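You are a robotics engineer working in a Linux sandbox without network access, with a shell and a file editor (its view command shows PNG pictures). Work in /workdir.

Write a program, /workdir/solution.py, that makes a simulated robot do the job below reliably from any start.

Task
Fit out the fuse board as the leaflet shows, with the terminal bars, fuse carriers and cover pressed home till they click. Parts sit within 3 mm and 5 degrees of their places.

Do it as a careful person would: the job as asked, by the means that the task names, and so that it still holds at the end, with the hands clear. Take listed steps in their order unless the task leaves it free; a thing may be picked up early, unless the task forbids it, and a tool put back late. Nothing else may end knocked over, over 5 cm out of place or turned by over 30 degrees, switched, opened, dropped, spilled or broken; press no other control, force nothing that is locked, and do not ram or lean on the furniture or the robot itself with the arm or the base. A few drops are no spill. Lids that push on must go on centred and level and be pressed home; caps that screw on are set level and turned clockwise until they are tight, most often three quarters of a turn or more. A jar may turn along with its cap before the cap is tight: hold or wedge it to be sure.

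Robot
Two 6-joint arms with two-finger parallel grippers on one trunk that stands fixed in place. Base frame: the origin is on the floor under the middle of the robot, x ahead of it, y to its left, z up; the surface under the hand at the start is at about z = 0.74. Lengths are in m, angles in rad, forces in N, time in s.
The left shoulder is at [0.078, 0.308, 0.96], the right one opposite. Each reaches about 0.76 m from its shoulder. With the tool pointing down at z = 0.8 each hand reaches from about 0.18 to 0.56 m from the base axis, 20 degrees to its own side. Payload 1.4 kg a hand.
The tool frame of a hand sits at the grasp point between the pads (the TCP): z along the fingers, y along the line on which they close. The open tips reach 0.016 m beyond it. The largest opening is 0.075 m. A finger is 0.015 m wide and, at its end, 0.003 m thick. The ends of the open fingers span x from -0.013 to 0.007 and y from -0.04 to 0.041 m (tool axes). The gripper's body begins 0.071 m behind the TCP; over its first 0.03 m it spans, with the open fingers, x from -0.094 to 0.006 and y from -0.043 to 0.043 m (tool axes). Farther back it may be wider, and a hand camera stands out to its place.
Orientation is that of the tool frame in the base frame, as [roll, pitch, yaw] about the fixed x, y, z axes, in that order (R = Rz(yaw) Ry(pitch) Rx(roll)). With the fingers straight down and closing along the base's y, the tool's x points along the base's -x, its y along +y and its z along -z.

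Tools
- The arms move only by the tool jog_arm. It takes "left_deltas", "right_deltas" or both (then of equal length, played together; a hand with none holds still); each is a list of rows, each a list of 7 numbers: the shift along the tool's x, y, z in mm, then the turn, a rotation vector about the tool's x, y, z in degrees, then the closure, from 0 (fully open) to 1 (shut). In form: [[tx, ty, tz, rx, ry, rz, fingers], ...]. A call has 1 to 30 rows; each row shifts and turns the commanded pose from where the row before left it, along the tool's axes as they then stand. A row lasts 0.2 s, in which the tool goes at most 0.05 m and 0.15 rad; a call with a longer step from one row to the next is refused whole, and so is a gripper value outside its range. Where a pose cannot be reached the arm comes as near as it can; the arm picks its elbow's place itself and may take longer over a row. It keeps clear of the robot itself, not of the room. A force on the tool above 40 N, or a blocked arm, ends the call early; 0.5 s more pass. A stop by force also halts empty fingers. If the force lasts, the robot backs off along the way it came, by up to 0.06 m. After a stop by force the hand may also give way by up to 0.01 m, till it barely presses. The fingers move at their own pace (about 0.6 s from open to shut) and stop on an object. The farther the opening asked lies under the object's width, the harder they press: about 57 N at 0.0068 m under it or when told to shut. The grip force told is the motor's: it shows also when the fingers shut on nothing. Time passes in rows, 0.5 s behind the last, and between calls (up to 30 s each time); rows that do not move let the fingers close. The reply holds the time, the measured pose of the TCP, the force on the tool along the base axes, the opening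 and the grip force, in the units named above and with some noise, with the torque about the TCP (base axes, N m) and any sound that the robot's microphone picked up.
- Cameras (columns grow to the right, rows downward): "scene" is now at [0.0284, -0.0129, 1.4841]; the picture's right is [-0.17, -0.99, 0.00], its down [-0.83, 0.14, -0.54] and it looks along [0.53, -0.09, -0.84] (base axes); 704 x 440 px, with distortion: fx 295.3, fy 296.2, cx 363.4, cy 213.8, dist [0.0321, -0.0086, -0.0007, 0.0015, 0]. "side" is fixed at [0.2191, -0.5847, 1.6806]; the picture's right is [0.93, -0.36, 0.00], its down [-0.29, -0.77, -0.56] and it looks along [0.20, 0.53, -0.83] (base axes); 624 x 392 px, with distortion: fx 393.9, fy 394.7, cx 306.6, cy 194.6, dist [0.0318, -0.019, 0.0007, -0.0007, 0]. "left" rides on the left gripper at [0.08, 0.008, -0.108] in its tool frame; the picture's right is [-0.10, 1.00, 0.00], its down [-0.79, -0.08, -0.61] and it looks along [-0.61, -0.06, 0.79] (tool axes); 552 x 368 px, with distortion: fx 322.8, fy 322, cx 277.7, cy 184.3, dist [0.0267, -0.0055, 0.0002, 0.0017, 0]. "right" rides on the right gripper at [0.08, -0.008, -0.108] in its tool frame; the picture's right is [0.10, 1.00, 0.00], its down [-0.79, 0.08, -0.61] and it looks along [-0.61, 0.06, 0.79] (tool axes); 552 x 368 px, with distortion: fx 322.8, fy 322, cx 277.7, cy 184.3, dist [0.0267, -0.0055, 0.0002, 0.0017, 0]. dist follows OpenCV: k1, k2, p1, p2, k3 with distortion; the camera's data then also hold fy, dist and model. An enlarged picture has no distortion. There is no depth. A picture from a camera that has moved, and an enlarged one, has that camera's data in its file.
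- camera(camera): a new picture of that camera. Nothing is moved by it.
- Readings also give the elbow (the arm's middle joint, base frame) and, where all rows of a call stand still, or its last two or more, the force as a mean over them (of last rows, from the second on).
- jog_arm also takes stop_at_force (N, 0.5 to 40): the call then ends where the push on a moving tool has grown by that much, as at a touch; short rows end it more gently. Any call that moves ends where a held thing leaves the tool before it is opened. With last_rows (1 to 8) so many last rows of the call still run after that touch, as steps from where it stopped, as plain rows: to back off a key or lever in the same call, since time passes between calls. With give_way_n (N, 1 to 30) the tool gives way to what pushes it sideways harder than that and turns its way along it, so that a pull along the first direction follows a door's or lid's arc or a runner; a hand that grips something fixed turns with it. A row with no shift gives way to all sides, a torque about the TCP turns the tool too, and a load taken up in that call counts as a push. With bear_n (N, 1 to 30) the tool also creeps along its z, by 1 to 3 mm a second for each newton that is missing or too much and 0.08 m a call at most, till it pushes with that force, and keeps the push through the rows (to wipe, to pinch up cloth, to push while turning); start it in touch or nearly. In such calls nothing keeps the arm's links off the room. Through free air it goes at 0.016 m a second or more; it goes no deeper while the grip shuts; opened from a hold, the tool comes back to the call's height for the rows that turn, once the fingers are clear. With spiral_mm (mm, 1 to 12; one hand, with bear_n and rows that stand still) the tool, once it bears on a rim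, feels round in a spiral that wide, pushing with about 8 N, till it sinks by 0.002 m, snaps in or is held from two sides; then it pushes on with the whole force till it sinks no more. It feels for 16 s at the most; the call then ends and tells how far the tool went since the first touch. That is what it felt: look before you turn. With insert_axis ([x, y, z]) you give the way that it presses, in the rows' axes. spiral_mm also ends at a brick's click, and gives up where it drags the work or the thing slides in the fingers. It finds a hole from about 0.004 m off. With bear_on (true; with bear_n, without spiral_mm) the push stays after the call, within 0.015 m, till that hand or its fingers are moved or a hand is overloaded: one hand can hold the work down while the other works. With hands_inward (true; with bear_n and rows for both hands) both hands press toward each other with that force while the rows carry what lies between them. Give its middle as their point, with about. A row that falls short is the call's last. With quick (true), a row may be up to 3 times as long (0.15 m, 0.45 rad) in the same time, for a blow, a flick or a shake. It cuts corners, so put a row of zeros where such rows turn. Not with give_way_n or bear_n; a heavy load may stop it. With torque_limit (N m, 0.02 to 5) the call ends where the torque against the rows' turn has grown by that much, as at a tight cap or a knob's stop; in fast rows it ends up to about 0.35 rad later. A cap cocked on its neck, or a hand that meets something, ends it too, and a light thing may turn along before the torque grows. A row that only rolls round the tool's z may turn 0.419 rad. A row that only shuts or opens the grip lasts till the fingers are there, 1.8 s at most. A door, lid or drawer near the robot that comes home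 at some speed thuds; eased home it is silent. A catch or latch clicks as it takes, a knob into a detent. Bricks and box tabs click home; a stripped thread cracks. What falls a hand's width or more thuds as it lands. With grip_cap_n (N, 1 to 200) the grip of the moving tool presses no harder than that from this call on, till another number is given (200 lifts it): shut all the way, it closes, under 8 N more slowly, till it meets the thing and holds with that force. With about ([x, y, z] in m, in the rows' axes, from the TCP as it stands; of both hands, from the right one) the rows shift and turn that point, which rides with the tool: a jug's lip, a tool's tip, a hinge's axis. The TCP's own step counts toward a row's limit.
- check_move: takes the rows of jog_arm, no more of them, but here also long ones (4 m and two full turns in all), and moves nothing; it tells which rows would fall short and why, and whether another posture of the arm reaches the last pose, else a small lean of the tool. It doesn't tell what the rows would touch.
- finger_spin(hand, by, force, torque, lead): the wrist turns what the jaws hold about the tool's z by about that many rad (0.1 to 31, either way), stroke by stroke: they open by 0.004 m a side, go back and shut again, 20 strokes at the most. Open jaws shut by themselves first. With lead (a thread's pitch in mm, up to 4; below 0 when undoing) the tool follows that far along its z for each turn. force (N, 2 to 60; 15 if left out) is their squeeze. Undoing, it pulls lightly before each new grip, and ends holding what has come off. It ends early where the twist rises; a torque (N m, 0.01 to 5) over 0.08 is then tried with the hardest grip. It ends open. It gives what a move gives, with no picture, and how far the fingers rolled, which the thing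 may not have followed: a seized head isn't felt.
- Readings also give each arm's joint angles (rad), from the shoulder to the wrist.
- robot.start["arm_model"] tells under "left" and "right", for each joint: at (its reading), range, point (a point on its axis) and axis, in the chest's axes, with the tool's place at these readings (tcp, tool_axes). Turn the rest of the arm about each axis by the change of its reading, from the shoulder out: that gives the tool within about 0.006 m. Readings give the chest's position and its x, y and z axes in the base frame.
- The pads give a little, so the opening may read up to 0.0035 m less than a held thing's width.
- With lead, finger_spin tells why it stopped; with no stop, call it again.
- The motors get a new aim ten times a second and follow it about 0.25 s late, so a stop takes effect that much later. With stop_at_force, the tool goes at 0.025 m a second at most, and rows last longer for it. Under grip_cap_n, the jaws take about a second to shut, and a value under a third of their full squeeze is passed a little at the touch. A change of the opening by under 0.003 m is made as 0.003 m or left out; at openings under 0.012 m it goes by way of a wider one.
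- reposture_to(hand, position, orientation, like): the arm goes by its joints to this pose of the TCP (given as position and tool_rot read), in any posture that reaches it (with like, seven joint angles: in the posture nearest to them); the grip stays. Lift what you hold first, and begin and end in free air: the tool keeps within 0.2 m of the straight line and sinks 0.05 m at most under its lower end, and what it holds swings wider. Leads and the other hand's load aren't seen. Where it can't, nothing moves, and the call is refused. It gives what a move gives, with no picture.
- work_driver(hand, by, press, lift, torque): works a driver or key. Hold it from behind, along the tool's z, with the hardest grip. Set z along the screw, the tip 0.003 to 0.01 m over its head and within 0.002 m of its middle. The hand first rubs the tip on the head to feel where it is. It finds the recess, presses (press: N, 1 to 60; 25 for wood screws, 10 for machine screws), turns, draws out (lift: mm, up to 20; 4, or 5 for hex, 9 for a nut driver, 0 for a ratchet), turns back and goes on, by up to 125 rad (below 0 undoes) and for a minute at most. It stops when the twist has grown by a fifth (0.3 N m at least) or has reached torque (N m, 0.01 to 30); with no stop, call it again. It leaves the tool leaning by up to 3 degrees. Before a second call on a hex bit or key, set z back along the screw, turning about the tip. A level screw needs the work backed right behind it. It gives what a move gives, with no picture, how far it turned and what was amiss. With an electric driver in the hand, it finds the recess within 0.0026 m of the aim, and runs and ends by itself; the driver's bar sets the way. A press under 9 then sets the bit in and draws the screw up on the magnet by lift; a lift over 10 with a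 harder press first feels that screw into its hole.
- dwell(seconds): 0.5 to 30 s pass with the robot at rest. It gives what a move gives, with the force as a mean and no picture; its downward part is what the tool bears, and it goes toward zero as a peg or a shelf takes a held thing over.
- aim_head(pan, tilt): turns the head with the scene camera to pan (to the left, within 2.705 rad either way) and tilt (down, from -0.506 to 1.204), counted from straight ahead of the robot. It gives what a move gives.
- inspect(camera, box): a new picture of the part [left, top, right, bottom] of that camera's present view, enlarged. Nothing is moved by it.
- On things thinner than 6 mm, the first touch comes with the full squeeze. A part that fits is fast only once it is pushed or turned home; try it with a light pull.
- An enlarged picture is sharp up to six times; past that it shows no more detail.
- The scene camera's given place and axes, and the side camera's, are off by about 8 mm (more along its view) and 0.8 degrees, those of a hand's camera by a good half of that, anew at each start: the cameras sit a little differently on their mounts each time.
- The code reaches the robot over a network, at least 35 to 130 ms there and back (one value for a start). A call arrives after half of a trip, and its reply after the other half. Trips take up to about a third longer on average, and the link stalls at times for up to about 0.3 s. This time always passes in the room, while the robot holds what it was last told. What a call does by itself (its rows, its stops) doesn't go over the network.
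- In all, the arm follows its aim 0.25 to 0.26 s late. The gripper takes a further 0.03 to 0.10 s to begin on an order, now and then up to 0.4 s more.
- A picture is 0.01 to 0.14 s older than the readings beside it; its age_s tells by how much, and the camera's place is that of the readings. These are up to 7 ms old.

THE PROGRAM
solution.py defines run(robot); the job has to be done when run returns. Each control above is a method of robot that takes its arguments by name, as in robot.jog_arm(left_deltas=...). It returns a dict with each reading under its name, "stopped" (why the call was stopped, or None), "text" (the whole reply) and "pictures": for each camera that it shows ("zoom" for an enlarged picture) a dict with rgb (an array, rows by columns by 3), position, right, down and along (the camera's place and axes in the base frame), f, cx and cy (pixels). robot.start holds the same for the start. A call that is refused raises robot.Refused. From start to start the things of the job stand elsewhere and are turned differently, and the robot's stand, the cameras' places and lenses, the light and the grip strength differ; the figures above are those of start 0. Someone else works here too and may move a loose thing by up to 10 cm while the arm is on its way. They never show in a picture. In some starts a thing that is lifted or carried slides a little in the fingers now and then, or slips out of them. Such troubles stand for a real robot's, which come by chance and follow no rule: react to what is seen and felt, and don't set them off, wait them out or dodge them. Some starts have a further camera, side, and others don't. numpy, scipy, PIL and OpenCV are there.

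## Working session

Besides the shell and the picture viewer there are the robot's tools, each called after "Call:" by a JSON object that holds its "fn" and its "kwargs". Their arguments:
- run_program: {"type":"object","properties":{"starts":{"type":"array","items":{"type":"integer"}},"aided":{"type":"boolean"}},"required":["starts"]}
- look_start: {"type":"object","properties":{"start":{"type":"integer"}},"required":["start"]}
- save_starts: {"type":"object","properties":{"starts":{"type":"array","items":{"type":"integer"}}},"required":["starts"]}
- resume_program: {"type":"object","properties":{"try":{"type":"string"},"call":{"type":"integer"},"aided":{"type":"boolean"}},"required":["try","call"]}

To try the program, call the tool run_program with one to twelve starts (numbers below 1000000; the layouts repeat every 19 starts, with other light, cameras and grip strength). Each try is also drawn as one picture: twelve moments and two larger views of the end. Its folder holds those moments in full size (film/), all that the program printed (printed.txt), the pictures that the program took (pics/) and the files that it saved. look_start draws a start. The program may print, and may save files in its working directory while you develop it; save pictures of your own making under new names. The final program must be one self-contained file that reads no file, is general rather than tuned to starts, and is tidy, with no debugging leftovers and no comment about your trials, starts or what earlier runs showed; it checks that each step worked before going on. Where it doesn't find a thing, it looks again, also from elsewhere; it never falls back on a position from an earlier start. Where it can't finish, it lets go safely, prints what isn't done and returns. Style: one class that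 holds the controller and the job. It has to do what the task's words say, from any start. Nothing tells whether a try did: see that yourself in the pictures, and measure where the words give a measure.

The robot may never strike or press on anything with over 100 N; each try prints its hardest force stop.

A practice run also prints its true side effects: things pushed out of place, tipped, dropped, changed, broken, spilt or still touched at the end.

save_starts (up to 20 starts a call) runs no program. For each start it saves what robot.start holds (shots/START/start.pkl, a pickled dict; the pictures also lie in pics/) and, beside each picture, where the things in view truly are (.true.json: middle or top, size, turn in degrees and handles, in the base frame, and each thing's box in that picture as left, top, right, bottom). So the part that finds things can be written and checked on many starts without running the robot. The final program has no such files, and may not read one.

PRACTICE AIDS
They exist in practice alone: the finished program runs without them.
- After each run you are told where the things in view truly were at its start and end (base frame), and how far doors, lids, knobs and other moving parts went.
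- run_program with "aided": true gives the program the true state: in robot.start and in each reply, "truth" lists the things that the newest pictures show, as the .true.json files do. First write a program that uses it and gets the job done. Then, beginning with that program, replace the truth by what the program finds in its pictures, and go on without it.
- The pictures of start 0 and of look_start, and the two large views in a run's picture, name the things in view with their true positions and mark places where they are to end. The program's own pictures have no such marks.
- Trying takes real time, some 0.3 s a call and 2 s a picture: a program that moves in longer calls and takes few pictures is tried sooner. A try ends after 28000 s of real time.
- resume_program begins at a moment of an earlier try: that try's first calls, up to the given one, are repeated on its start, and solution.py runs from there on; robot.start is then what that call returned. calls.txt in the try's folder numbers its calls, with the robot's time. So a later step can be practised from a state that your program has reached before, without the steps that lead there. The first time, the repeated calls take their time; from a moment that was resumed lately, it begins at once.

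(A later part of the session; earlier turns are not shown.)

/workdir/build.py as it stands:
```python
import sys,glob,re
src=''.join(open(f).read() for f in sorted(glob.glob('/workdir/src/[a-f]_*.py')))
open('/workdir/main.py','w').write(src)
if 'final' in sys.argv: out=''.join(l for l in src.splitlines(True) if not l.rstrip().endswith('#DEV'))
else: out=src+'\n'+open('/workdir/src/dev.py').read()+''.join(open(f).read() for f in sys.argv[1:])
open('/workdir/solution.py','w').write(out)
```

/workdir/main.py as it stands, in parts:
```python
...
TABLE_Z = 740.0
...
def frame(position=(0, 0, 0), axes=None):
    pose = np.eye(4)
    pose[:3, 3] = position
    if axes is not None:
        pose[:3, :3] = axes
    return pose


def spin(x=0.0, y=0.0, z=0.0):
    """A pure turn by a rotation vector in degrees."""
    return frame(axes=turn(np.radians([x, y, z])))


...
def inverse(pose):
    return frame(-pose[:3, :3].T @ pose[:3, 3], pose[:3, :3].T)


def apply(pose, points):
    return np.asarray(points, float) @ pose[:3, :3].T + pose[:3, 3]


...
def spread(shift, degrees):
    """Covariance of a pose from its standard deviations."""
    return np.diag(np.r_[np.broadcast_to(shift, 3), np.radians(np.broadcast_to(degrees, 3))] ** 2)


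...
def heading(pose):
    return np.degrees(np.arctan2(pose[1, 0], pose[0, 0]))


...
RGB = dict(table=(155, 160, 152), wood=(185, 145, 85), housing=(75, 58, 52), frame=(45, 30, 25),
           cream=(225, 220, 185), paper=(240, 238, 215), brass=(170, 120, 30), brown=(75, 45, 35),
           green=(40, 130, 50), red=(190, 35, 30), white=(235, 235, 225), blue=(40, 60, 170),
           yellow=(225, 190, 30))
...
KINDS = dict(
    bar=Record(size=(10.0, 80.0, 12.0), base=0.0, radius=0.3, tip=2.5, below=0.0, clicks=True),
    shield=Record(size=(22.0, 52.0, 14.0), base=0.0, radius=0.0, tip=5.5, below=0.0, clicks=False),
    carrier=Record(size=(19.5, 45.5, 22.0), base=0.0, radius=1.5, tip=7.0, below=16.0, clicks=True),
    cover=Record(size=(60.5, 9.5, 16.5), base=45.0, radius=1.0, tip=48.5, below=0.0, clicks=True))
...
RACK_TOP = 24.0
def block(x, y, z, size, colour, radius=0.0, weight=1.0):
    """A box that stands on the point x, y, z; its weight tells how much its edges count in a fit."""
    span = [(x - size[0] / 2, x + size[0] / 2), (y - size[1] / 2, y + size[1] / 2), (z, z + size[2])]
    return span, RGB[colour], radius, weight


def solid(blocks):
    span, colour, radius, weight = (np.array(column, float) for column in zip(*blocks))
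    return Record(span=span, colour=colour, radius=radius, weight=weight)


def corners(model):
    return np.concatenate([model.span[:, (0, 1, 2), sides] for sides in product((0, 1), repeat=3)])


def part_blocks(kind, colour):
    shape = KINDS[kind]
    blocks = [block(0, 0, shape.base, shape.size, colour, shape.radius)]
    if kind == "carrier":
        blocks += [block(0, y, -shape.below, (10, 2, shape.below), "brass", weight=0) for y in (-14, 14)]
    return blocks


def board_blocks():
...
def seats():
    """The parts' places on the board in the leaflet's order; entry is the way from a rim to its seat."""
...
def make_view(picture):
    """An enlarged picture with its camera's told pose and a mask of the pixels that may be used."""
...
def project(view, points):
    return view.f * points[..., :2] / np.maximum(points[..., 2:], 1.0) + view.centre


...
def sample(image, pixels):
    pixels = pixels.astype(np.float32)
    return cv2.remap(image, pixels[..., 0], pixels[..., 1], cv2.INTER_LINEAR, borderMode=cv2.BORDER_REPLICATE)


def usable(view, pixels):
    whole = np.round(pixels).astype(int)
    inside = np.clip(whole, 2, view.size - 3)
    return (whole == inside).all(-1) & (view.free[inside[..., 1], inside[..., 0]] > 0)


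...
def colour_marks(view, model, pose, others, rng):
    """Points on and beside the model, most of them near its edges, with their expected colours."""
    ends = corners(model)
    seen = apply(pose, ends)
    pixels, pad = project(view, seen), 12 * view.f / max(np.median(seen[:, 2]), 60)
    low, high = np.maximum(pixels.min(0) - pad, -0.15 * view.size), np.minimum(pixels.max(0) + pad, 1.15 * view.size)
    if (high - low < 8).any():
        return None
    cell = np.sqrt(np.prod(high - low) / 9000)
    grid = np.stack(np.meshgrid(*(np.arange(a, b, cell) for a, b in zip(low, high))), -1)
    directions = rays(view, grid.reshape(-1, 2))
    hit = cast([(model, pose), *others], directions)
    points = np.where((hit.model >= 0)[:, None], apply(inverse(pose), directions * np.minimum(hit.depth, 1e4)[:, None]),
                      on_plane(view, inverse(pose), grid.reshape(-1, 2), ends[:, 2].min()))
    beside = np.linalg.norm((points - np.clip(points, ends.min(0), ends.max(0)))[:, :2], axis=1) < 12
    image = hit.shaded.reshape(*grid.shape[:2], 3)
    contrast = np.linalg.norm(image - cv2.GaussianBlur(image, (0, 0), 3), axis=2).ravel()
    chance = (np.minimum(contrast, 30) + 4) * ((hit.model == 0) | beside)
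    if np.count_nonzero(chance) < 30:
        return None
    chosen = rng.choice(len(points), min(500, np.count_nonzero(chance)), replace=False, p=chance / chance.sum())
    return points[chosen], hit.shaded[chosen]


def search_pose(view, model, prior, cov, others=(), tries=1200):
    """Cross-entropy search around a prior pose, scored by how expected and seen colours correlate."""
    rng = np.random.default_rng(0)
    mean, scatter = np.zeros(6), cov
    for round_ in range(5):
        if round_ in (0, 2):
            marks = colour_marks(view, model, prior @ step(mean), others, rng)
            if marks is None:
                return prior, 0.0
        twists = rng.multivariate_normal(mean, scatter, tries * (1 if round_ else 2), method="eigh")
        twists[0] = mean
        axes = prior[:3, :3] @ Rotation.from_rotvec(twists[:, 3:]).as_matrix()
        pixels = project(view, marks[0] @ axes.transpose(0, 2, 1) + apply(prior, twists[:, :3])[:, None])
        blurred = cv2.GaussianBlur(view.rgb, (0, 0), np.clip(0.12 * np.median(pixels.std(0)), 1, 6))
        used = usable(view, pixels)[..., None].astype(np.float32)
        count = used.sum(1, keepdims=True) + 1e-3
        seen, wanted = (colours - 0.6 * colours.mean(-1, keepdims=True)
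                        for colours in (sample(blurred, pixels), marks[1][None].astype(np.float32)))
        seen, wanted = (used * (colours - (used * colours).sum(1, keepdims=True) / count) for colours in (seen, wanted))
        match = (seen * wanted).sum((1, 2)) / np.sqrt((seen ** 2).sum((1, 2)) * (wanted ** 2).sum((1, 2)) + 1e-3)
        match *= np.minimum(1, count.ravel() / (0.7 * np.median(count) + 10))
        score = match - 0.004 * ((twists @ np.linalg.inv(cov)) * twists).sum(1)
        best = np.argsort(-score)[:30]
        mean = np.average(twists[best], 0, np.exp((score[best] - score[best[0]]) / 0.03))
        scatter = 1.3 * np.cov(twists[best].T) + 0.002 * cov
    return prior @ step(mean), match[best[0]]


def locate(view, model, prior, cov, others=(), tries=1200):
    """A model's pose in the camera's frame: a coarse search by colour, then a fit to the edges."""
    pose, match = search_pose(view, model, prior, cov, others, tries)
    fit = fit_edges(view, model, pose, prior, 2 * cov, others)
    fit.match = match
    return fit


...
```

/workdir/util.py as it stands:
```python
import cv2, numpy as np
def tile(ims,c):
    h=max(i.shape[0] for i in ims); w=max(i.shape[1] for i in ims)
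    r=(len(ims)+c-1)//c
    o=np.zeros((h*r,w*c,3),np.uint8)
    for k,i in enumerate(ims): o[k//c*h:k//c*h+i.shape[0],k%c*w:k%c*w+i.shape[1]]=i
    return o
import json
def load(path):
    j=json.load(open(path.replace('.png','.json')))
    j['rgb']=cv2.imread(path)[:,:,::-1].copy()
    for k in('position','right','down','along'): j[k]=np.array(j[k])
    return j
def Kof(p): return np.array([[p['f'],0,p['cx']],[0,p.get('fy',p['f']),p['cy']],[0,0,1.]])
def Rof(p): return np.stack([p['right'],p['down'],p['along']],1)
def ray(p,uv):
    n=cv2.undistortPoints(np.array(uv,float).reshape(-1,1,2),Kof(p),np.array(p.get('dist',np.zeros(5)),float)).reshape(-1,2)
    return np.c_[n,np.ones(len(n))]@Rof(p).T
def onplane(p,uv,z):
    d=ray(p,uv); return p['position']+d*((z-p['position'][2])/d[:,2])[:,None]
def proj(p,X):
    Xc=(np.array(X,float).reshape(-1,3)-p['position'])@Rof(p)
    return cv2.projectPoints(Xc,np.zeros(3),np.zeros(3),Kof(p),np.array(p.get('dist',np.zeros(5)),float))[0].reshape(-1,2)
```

View /workdir/tmp/a.png

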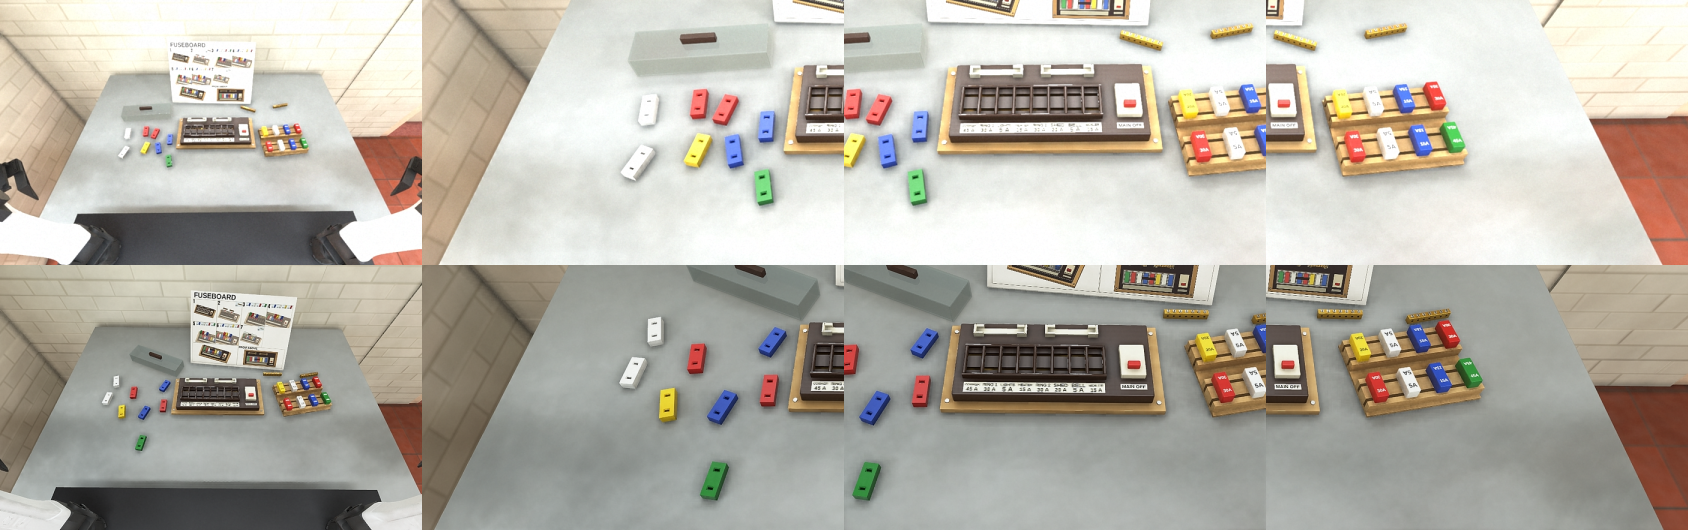

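```bash
cd /workdir; python3 -c "
import cv2,glob,pickle,json,numpy as np
from util import *
a=cv2.imread('runs/011_start18/pics/012_zoom.png')[20:360,300:704]
b=cv2.imread('runs/011_start18/pics/010_zoom.png')[20:360,0:404]
g=cv2.GaussianBlur(a,(0,0),1).min(2); m=cv2.medianBlur(g,61)
c=np.clip((g.astype(float)-m)*6+128,0,255).astype(np.uint8)
cv2.imwrite('tmp/a.png',np.hstack([a,b,cv2.cvtColor(c,cv2.COLOR_GRAY2BGR)]))
for s in sorted(int(p.split('/')[1]) for p in glob.glob('shots/*')):
    st=pickle.load(open(f'shots/{s}/start.pkl','rb')); p=st['pictures']['scene']
    t=json.load(open(glob.glob(f'shots/{s}/pics/*scene.true.json')[0]))['things']
    o=[]
    for k in t:
        if k['name'] in('white fuse shield',):
            c=np.array(k['centre'])+[0,0,.007]; u,v=proj(p,c)[0].round().astype(int); o.append(p['rgb'][v,u]); o.append(np.median(p['rgb'][v-14:v+15,u-14:u+15].reshape(-1,3),0).astype(int))
    print(s,*o[:2],'side' in st['pictures'],{k:v['rgb'].shape[:2] for k,v in st['pictures'].items()} if s<2 else '')
"
```

```text
0 [148 145 125] [138 137 122] True {'scene': (440, 704), 'right': (368, 552), 'left': (368, 552), 'side': (392, 624)}
1 [245 245 234] [153 153 142] True {'scene': (440, 704), 'right': (368, 552), 'left': (368, 552), 'side': (392, 624)}
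2 [207 209 202] [118 121 119] True 
3 [130 128 120] [115 116 111] True 
4 [239 239 225] [152 154 143] True 
5 [109 111 105] [108 111 105] True 
6 [129 134 123] [133 139 132] True 
7 [212 210 199] [125 127 121] True 
8 [156 152 136] [133 133 121] True 
9 [109 110 101] [128 130 123] True 
10 [128 125 116] [146 141 132] True 
11 [128 126 111] [147 147 133] True 
12 [112 111 100] [121 118 109] True 
13 [193 183 170] [113 107 100] True 
14 [196 197 188] [119 122 118] True 
15 [249 250 249] [147 151 153] True 
16 [113 112 104] [116 115 106] True 
17 [110  98  81] [136 130 111] True 
18 [255 255 255] [201 203 196] True 
19 [224 218 205] [132 128 121] True 
20 [252 240 219] [154 145 130] True 
38 [223 220 207] [125 123 115] True 
39 [238 229 209] [146 140 125] True 
100 [96 87 72] [121 117 108] True 
```

View /workdir/tmp/a.png

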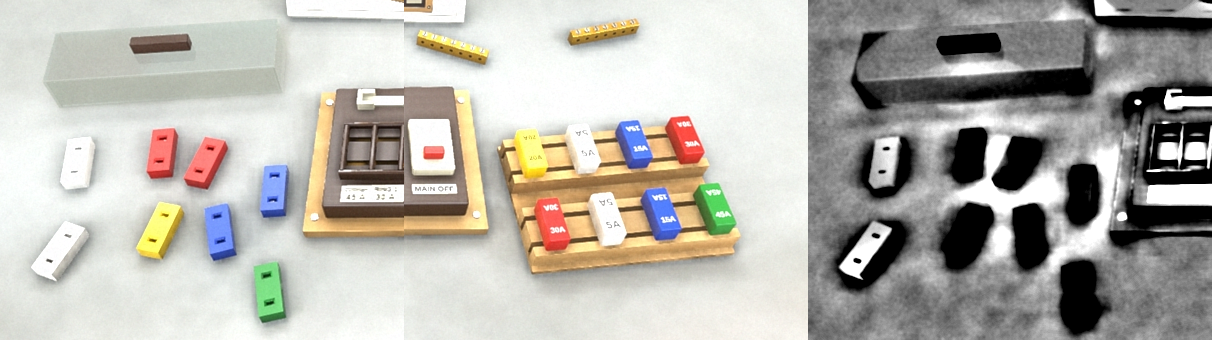

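```bash
cd /workdir; python3 - <<'E'
import re
p='src/c_vision.py'; s=open(p).read()
s=s.replace('''    ends = corners(model)
    seen = apply(pose, ends)''','''    ends = corners(model)[np.tile(model.weight > 0, 8)]
    seen = apply(pose, ends)''')
s=s.replace('''    chance = (np.minimum(contrast, 30) + 4) * ((hit.model == 0) | beside)''','''    chance = (np.minimum(contrast, 30) + 4) * beside''')
s=s.replace('''        seen, wanted = (colours - 0.6 * colours.mean(-1, keepdims=True)
                        for colours in (sample(blurred, pixels), marks[1][None].astype(np.float32)))
''','''        seen, wanted = sample(blurred, pixels), tinted(marks[1])[None]
''')
s=s.replace('''        blurred = cv2.GaussianBlur(view.rgb, (0, 0),''','''        blurred = cv2.GaussianBlur(tinted(view.rgb), (0, 0),''')
s=s.replace('''def usable(''','''def tinted(colours):
    """Colours with their brightness played down, since shade changes it more than the hue."""
    colours = np.asarray(colours, np.float32)
    return colours - 0.6 * colours.mean(-1, keepdims=True)


def usable(''')
open(p,'w').write(s)
E
cat > src/d_find.py <<'E'
# ---------------------------------------------------------------- finding things on the table

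MAP_X, MAP_Y, CELL = (240, 860), (-640, 640), 2.0


def table_map(views, camera):
    """The table as seen from straight above, pieced together from pictures of one camera."""
    x, y = np.meshgrid(np.arange(*MAP_X, CELL), np.arange(*MAP_Y, CELL))
    points = np.dstack([x, y, np.full(x.shape, TABLE_Z + 8)])
    pixels = [project(view, apply(inverse(camera), points)) for view in views]
    source = np.argmin([np.abs(p / view.size - 0.5).max(2) for p, view in zip(pixels, views)], 0)
    image = np.choose(source[..., None], [sample(view.rgb, p) for p, view in zip(pixels, views)])
    image *= (RGB["table"] / np.median(image, (0, 1))).astype(np.float32)
    return Record(image=tinted(image), points=points, source=source, views=views, camera=camera)


def contrasts(chart, size):
    """For each heading of a rectangle: how its colour differs from its surroundings, all over the map."""
    reach = int((np.hypot(*size) / 2 + 20) / CELL)
    x, y = np.meshgrid(*[np.arange(-reach, reach + 1) * CELL] * 2)
    power = (chart.image ** 2).sum(2)
    result = {}
    for yaw in range(0, 180, 12):
        c, s = np.cos(np.radians(yaw)), np.sin(np.radians(yaw))
        outside = np.maximum(np.abs(c * x + s * y) - size[0] / 2, np.abs(c * y - s * x) - size[1] / 2)
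        body, band = (mask.astype(np.float32) / mask.sum() for mask in (outside < 0, np.abs(outside - 10) < 3))
        inner, outer = cv2.filter2D(chart.image, -1, body), cv2.filter2D(chart.image, -1, band)
        scatter = cv2.filter2D(power, -1, (body + band) / 2) - (((inner + outer) / 2) ** 2).sum(2)
        result[yaw] = (inner - outer) / (2 * np.sqrt(np.maximum(scatter, 0) + 9))[..., None]
    return result


def spots(chart, contrast, colour, ground, count):
    """The places that look most like a rectangle of this colour on that ground: point, heading and view."""
    direction = tinted(RGB[colour]) - tinted(RGB[ground])
    scores = np.array([layer @ direction for layer in contrast.values()]) / np.linalg.norm(direction)
    best = scores.max(0)
    for _ in range(count):
        cell = np.unravel_index(best.argmax(), best.shape)
        if best[cell] < 0.4:
            return
        yield chart.points[cell], list(contrast)[scores[:, cell[0], cell[1]].argmax()], chart.views[chart.source[cell]]
        best[np.linalg.norm(chart.points - chart.points[cell], axis=2) < 28] = 0


def make_thing(kind, colour, pose, ground="table"):
    """A loose part; its model also holds the rack's rail if it stands in one."""
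    rail = [block(0, 0, -RACK_TOP, (64, 46, RACK_TOP - 0.1), "wood", weight=0),
            block(0, 0, -RACK_TOP, (64, 80, 8), "wood", weight=0)] if ground == "wood" else []
    return Record(kind=kind, colour=colour, pose=pose, ground=ground, model=solid(part_blocks(kind, colour) + rail))


def find_parts(chart, wanted):
    """The upright parts on the map, as many of each (kind, colour) as the list names at most."""
    eye, found = chart.camera[:3, 3], []
    for kind, shape in KINDS.items():
        ground, height = ("wood", RACK_TOP) if kind == "carrier" else ("table", 0.0)
        colours = [colour for name, colour in wanted if name == kind]
        contrast = contrasts(chart, np.maximum(shape.size[:2], 14)) if colours else None
        for colour in sorted(set(colours)):
            for point, yaw, view in spots(chart, contrast, colour, ground, colours.count(colour) + 3):
                middle = TABLE_Z + height + shape.base + shape.size[2] / 2
                x, y, _ = eye + (point - eye) * (middle - eye[2]) / (point[2] - eye[2])
                thing = make_thing(kind, colour, frame((x, y, TABLE_Z + height)) @ spin(z=yaw), ground)
                fit = locate(view, thing.model, inverse(chart.camera) @ thing.pose,
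                             spread((4, 4, 0.3), (0.1, 0.1, 8)), tries=300)
                thing.pose, thing.spot, thing.score = chart.camera @ fit.pose, point, fit.match + 0.5 * fit.quality
                thing.info = (round(float(fit.match), 2), round(float(fit.quality), 2)) #DEV
                found.append(thing)
    things, missing = [], list(wanted)
    for thing in sorted(found, key=lambda thing: -thing.score):
        if (thing.score > 0.8 and (thing.kind, thing.colour) in missing
                and all(np.linalg.norm(thing.spot - other.spot) > 20 for other in things)):
            things.append(thing)
            missing.remove((thing.kind, thing.colour))
    chart.found = found #DEV
    return things


def find_board(view):
    """The board's rough pose from a picture of the whole table."""
    chart, model, fits = table_map([view], view.told), solid(board_blocks()), []
    for point, yaw, _ in spots(chart, contrasts(chart, (320, 160)), "housing", "table", 1):
        for half_turn in (0, 180):
            pose = frame((*point[:2], TABLE_Z)) @ spin(z=yaw + half_turn)
            fits.append(search_pose(view, model, inverse(view.told) @ pose, spread((15, 15, 8), (1, 1, 6))))
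    pose, match = max(fits, key=lambda fit: fit[1], default=(None, 0.0))
    return view.told @ pose if match > 0.5 else None


E
cat > tmp/surv.py <<'E'
import sys; sys.path.insert(0,'/workdir')
from main import *
from util import load,tile
import glob,json,time
np.set_printoptions(precision=1,suppress=True,linewidth=200)
for s in map(int,sys.argv[1:]):
    fs=sorted(glob.glob(f'runs/011_start{s}/pics/*zoom.png')); V=[make_view(load(f)) for f in fs[2:]]
    t=time.time(); B=find_board(V[0]); t1=time.time()-t
    fit=locate(V[2],solid(board_blocks()),inverse(V[0].told)@B,spread(8,1.5)); B=V[0].told@fit.pose
    B=frame((*B[:2,3],TABLE_Z))@spin(z=heading(B)); cam=B@inverse(fit.pose)
    print(s,B[:2,3],round(heading(B),1),round(fit.match,2),round(fit.quality,2),round(t1,1))
    t=time.time(); ch=table_map(V[1:],cam); th=find_parts(ch,[(k.kind,k.colour) for k in seats()]); print('time',round(time.time()-t,1),len(th))
    tr=json.load(open(f'shots/{s}/pics/000_scene.true.json'))['things']; true=frame((534.5,.5,740))@spin(z=-90)@inverse(B)
    o=[]
    for k in sorted(ch.found,key=lambda k:-k.score)[:28]:
        P=true@k.pose; c=[(np.linalg.norm(np.array(x['centre'][:2])*1000-P[:2,3]),x) for x in tr if x['name']==f'{k.colour} fuse {k.kind}']
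        d,x=min(c,key=lambda c:c[0]) if c else (0,None)
        o.append(f"{'*' if any(k is j for j in th) else ' '}{k.colour[:3]} {k.kind[:3]} {k.info} "+(f"{d:.0f}mm {(heading(P)-x['yaw']+90)%180-90:.0f}d" if x else f'{P[:2,3]} {heading(P):.0f}'))
    print(' |'.join(o))
E
python3 build.py; python3 tmp/surv.py 18 14 11 7
```

```text
Traceback (most recent call last):
  File "/workdir/tmp/surv.py", line 9, in <module>
    fit=locate(V[2],solid(board_blocks()),inverse(V[0].told)@B,spread(8,1.5)); B=V[0].told@fit.pose
                                          ~~~~~~~~~~~~~~~~~~^~
ValueError: matmul: Input operand 1 does not have enough dimensions (has 0, gufunc core with signature (n?,k),(k,m?)->(n?,m?) requires 1)
```

```bash
cd /workdir; cat > tmp/t.py <<'E'
import sys; sys.path.insert(0,'/workdir')
from main import *
from util import load,tile
import glob
for s in (18,14):
    fs=sorted(glob.glob(f'runs/011_start{s}/pics/*zoom.png')); V=[make_view(load(f)) for f in fs[2:]]; view=V[0]
    chart=table_map([view],view.told); model=solid(board_blocks())
    for point,yaw,_ in spots(chart,contrasts(chart,(320,160)),'housing','table',2):
        print(point,yaw,[search_pose(view,model,inverse(view.told)@frame((*point[:2],TABLE_Z))@spin(z=yaw+h),spread((15,15,8),(1,1,6)))[1] for h in(0,180)])
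E
python3 tmp/t.py
```

```text
[812. -68. 748.] 0 [np.float32(0.18474534), np.float32(0.15246373)]
[370. 616. 748.] 96 [np.float32(0.08063999), np.float32(0.12177744)]
[382. 602. 748.] 96 [np.float32(0.115855366), np.float32(0.02532905)]
[382. 630. 748.] 96 [np.float32(0.06836275), np.float32(0.07767569)]
```

```bash
cd /workdir; python3 - <<'E'
p='src/d_find.py'; s=open(p).read()
a=s.index('def find_board')
s=s[:a]+'''def find_board(view):
    """The board's rough pose from a picture of the whole table: the dark patch of its size."""
    chart, model, fits = table_map([view], view.told), solid(board_blocks()), []
    dark = chart.image.mean(2) < 0.65 * tinted(RGB["table"]).mean()
    for patch in cv2.findContours(dark.astype(np.uint8), cv2.RETR_EXTERNAL, cv2.CHAIN_APPROX_SIMPLE)[0]:
        (column, row), sides, angle = cv2.minAreaRect(patch)
        if np.abs(np.sort(sides) * CELL - (160, 330)).max() < 50:
            for yaw in angle + np.array([0, 180]) + 90 * (sides[0] < sides[1]):
                pose = frame((MAP_X[0] + column * CELL - 12, MAP_Y[0] + row * CELL, TABLE_Z)) @ spin(z=yaw)
                fits.append(search_pose(view, model, inverse(view.told) @ pose, spread((12, 12, 8), (1, 1, 3))))
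    pose, match = max(fits, key=lambda fit: fit[1], default=(None, 0.0))
    return view.told @ pose if match > 0.5 else None


'''
open(p,'w').write(s)
E
python3 build.py; python3 tmp/surv.py 18 14 11 7
```

```text
18 [540.   11.7] -89.3 0.83 0.87 1.1
time 12.4 19
*red shi (0.83, 1.0) 6mm -0d |*bro cov (0.84, 0.97) [652.  344.5] 94 |*red shi (0.82, 1.0) 5mm 1d |*yel shi (0.8, 1.0) 5mm -0d |*whi car (0.78, 1.0) 4mm -1d |*blu shi (0.77, 1.0) 5mm -0d |*blu car (0.8, 0.94) 5mm -1d | blu car (0.81, 0.9) 587mm 9d |*whi car (0.75, 1.0) 4mm -0d |*gre shi (0.76, 0.89) 5mm -1d |*blu shi (0.71, 1.0) 5mm -0d | blu car (0.74, 0.87) 537mm -2d |*blu car (0.77, 0.78) 4mm -1d | red car (0.71, 0.87) 561mm -3d |*bra bar (0.72, 0.83) [ 705.9 -342.4] 13 |*gre car (0.7, 0.85) 5mm -1d | blu shi (0.74, 0.74) 564mm 2d | blu shi (0.72, 0.68) 557mm 2d | yel car (0.7, 0.7) 538mm -15d |*red car (0.64, 0.77) 6mm -1d |*bra bar (0.71, 0.58) [ 683. -168.] 157 | red car (0.7, 0.59) 515mm -15d |*red car (0.67, 0.63) 6mm -1d | red shi (0.64, 0.69) 683mm 20d |*whi shi (0.64, 0.58) 290mm -69d |*yel car (0.58, 0.71) 4mm -0d |*whi shi (0.57, 0.69) 334mm -70d | gre shi (0.56, 0.71) 612mm -9d
14 [547.    2.9] -90.5 0.84 0.91 1.0
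time 11.8 19
*bro cov (0.92, 1.0) [713.8 275.4] 67 |*whi shi (0.89, 0.97) 6mm 0d |*whi shi (0.87, 1.0) 5mm 0d |*red shi (0.86, 1.0) 6mm -0d |*gre shi (0.85, 1.0) 5mm 0d |*yel shi (0.82, 1.0) 5mm -0d |*blu shi (0.82, 1.0) 5mm 0d |*whi car (0.81, 1.0) 5mm -1d |*red shi (0.8, 1.0) 5mm 0d |*blu shi (0.79, 1.0) 5mm -0d |*whi car (0.75, 0.96) 5mm -1d | yel car (0.8, 0.84) 624mm 1d |*blu car (0.8, 0.79) 5mm -1d |*blu car (0.81, 0.73) 6mm -1d | blu shi (0.74, 0.83) 614mm 34d | red car (0.71, 0.83) 604mm -6d |*gre car (0.73, 0.77) 6mm -1d | blu shi (0.74, 0.75) 594mm 34d | red car (0.68, 0.87) 477mm -10d |*red car (0.72, 0.77) 7mm -1d |*yel car (0.76, 0.67) 6mm -0d | red shi (0.69, 0.74) 494mm 9d | blu car (0.74, 0.61) 573mm -40d | yel shi (0.67, 0.73) 647mm -3d | red shi (0.67, 0.72) 649mm 9d |*red car (0.69, 0.67) 6mm -1d |*bra bar (0.64, 0.74) [ 653.1 -399.2] 12 | blu car (0.76, 0.44) 648mm -31d
11 [531.   10.9] -90.2 0.88 0.84 1.0
time 11.0 18
*red shi (0.87, 1.0) 5mm 0d |*red shi (0.85, 1.0) 6mm 1d |*bro cov (0.85, 0.97) [659.5 271.6] 98 |*blu shi (0.82, 1.0) 6mm 0d |*whi shi (0.84, 0.95) 6mm -0d |*blu shi (0.81, 1.0) 6mm 0d |*yel shi (0.81, 1.0) 5mm 0d |*whi shi (0.83, 0.88) 6mm 0d | blu car (0.81, 0.89) 560mm -7d | blu car (0.78, 0.9) 557mm -19d |*blu car (0.77, 0.88) 6mm -2d | yel car (0.77, 0.88) 513mm -12d |*gre shi (0.77, 0.82) 5mm 0d |*whi car (0.74, 0.85) 4mm 0d |*yel car (0.74, 0.85) 5mm -0d |*blu car (0.78, 0.76) 5mm -4d |*whi car (0.76, 0.78) 5mm 0d |*bra bar (0.8, 0.68) [ 639.  -391.2] 37 |*red car (0.7, 0.77) 4mm 2d |*bra bar (0.75, 0.65) [ 544.1 -269.8] 24 | red car (0.71, 0.71) 611mm -19d | red shi (0.65, 0.8) 694mm 30d | blu shi (0.69, 0.71) 604mm 18d |*gre car (0.69, 0.7) 5mm 0d | blu shi (0.69, 0.7) 577mm 19d | yel shi (0.62, 0.82) 533mm 12d | red car (0.71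, 0.56) 563mm -30d | gre shi (0.51, 0.9) 642mm -6d
7 [539.2  -7.3] -90.5 0.89 0.86 0.9
time 11.4 19
*bro cov (0.88, 1.0) [632.  331.4] 92 |*yel shi (0.86, 1.0) 5mm -0d |*whi shi (0.86, 0.97) 6mm 0d |*gre shi (0.85, 1.0) 5mm -0d |*red shi (0.85, 1.0) 5mm 1d |*blu shi (0.84, 1.0) 5mm 0d |*blu shi (0.84, 1.0) 6mm 0d |*red shi (0.84, 1.0) 6mm 0d |*whi shi (0.87, 0.89) 6mm 0d |*blu car (0.79, 0.93) 5mm -3d |*bra bar (0.84, 0.81) [ 754.  -347.3] 171 | blu car (0.8, 0.9) 562mm -14d |*whi car (0.79, 0.89) 5mm -2d |*bra bar (0.78, 0.85) [ 690.7 -198.9] 32 | yel car (0.79, 0.82) 583mm 4d |*blu car (0.79, 0.79) 5mm -3d | red car (0.73, 0.88) 538mm -15d |*yel car (0.76, 0.8) 5mm -1d |*gre car (0.7, 0.85) 5mm -3d | red car (0.7, 0.83) 581mm -6d |*whi car (0.72, 0.81) 5mm -1d |*red car (0.69, 0.85) 6mm -0d | blu shi (0.71, 0.75) 584mm 13d | blu shi (0.71, 0.72) 606mm 36d |*red car (0.72, 0.68) 6mm -1d | blu car (0.77, 0.53) 569mm -32d | yel shi (0.66, 0.72) 604mm -5d | red shi (0.63, 0.76) 561mm 14d
```

```bash
cd /workdir; python3 - <<'E'
p='src/d_find.py'; s=open(p).read()
s=s.replace('''    return Record(image=tinted(image), points=points, source=source, views=views, camera=camera)
''','''    hue, saturation, value = cv2.split(cv2.cvtColor(image, cv2.COLOR_RGB2HSV))
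    grounds = dict(table=(saturation < 0.17) & (value > 80) & (value < 215),
                   wood=(np.abs(hue - 35) < 10) & (saturation > 0.25) & (saturation < 0.75))
    return Record(image=tinted(image), grounds=grounds, points=points, source=source, views=views, camera=camera)
''')
s=s.replace('''def contrasts(chart, size):
    """For each heading of a rectangle: how its colour differs from its surroundings, all over the map."""''','''def contrasts(chart, size, ground):
    """For each heading of a rectangle: how its colour differs from this ground around it, all over the map."""''')
s=s.replace('''        result[yaw] = (inner - outer) / (2 * np.sqrt(np.maximum(scatter, 0) + 9))[..., None]''','''        share = np.minimum(cv2.filter2D(chart.grounds[ground].astype(np.float32), -1, band) / 0.5, 1)
        result[yaw] = (inner - outer) * (share / (2 * np.sqrt(np.maximum(scatter, 0) + 9)))[..., None]''')
s=s.replace("np.maximum(shape.size[:2], 14))","np.maximum(shape.size[:2], 14), ground)")
s=s.replace("if best[cell] < 0.4:","if best[cell] < 0.3:")
open(p,'w').write(s)
E
sed -i 's/534.5,.5/540,0/; s/\[:28\]/[:23]/' tmp/surv.py; python3 build.py; python3 tmp/surv.py 18 14 11
```

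```text
18 [540.   11.7] -89.3 0.83 0.87 1.0
time 11.5 19
*red shi (0.83, 1.0) 1mm -0d |*bro cov (0.84, 0.97) [657.5 344. ] 94 |*red shi (0.82, 1.0) 1mm 1d |*yel shi (0.8, 1.0) 1mm -0d |*whi car (0.78, 1.0) 1mm -1d |*blu shi (0.77, 1.0) 1mm -0d |*blu car (0.8, 0.94) 1mm -1d |*whi car (0.75, 1.0) 2mm -0d |*whi shi (0.72, 1.0) 1mm 0d |*gre shi (0.76, 0.89) 1mm -1d |*blu shi (0.71, 1.0) 1mm -0d |*whi shi (0.71, 0.95) 1mm -0d |*blu car (0.77, 0.78) 2mm -1d |*bra bar (0.72, 0.83) [ 711.4 -342.9] 13 |*gre car (0.7, 0.85) 1mm -1d | blu shi (0.7, 0.68) 558mm 2d |*red car (0.64, 0.77) 1mm -1d |*bra bar (0.71, 0.58) [ 688.5 -168.5] 157 |*red car (0.68, 0.63) 1mm -1d | red shi (0.64, 0.69) 684mm 20d | bro cov (0.7, 0.38) [ 417.5 -613.1] 0 |*yel car (0.59, 0.57) 3mm -10d | gre shi (0.52, 0.71) 614mm -10d
14 [547.    2.9] -90.5 0.84 0.91 1.0
time 11.2 19
*bro cov (0.92, 1.0) [719.3 274.9] 67 |*whi shi (0.89, 0.97) 1mm 0d |*whi shi (0.87, 1.0) 1mm 0d |*red shi (0.86, 1.0) 1mm -0d |*gre shi (0.85, 1.0) 1mm 0d |*yel shi (0.82, 1.0) 2mm -0d |*blu shi (0.82, 1.0) 1mm 0d |*whi car (0.81, 1.0) 1mm -1d |*red shi (0.8, 1.0) 1mm 0d |*blu shi (0.79, 1.0) 1mm -0d |*whi car (0.75, 0.96) 1mm -1d |*blu car (0.8, 0.79) 1mm -1d |*blu car (0.81, 0.73) 2mm -1d |*gre car (0.73, 0.77) 2mm -1d |*red car (0.71, 0.8) 2mm -1d |*red car (0.72, 0.77) 2mm -1d |*yel car (0.76, 0.67) 1mm -0d | yel shi (0.58, 1.0) 95mm -7d |*bra bar (0.64, 0.74) [ 658.6 -399.7] 12 |*bra bar (0.64, 0.68) [ 659.6 -238.8] -1 | red shi (0.63, 0.66) 651mm 9d | red shi (0.93, 0.0) 888mm 22d | whi shi (0.6, 0.61) 726mm -32d
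11 [531.   10.9] -90.2 0.88 0.84 0.9
time 11.4 19
*red shi (0.87, 1.0) 1mm 0d |*red shi (0.85, 1.0) 1mm 1d |*bro cov (0.85, 0.97) [665.  271.1] 98 |*blu shi (0.82, 1.0) 1mm 0d |*whi shi (0.84, 0.95) 1mm -0d |*blu shi (0.81, 1.0) 0mm 0d |*yel shi (0.81, 1.0) 1mm 0d |*whi shi (0.83, 0.88) 2mm 0d |*blu car (0.77, 0.88) 1mm -2d |*gre shi (0.77, 0.82) 1mm 0d |*whi car (0.74, 0.85) 1mm 0d |*yel car (0.74, 0.85) 1mm -0d |*blu car (0.78, 0.76) 1mm -4d |*whi car (0.76, 0.78) 1mm 0d |*bra bar (0.8, 0.68) [ 644.5 -391.7] 37 |*red car (0.69, 0.88) 1mm -2d |*red car (0.69, 0.86) 1mm 1d |*bra bar (0.75, 0.65) [ 549.6 -270.3] 24 | red shi (0.65, 0.8) 694mm 30d |*gre car (0.69, 0.7) 1mm 0d | blu shi (0.68, 0.68) 577mm 18d | gre shi (0.49, 0.88) 642mm -6d | blu car (0.47, 0.86) 520mm 65d
```

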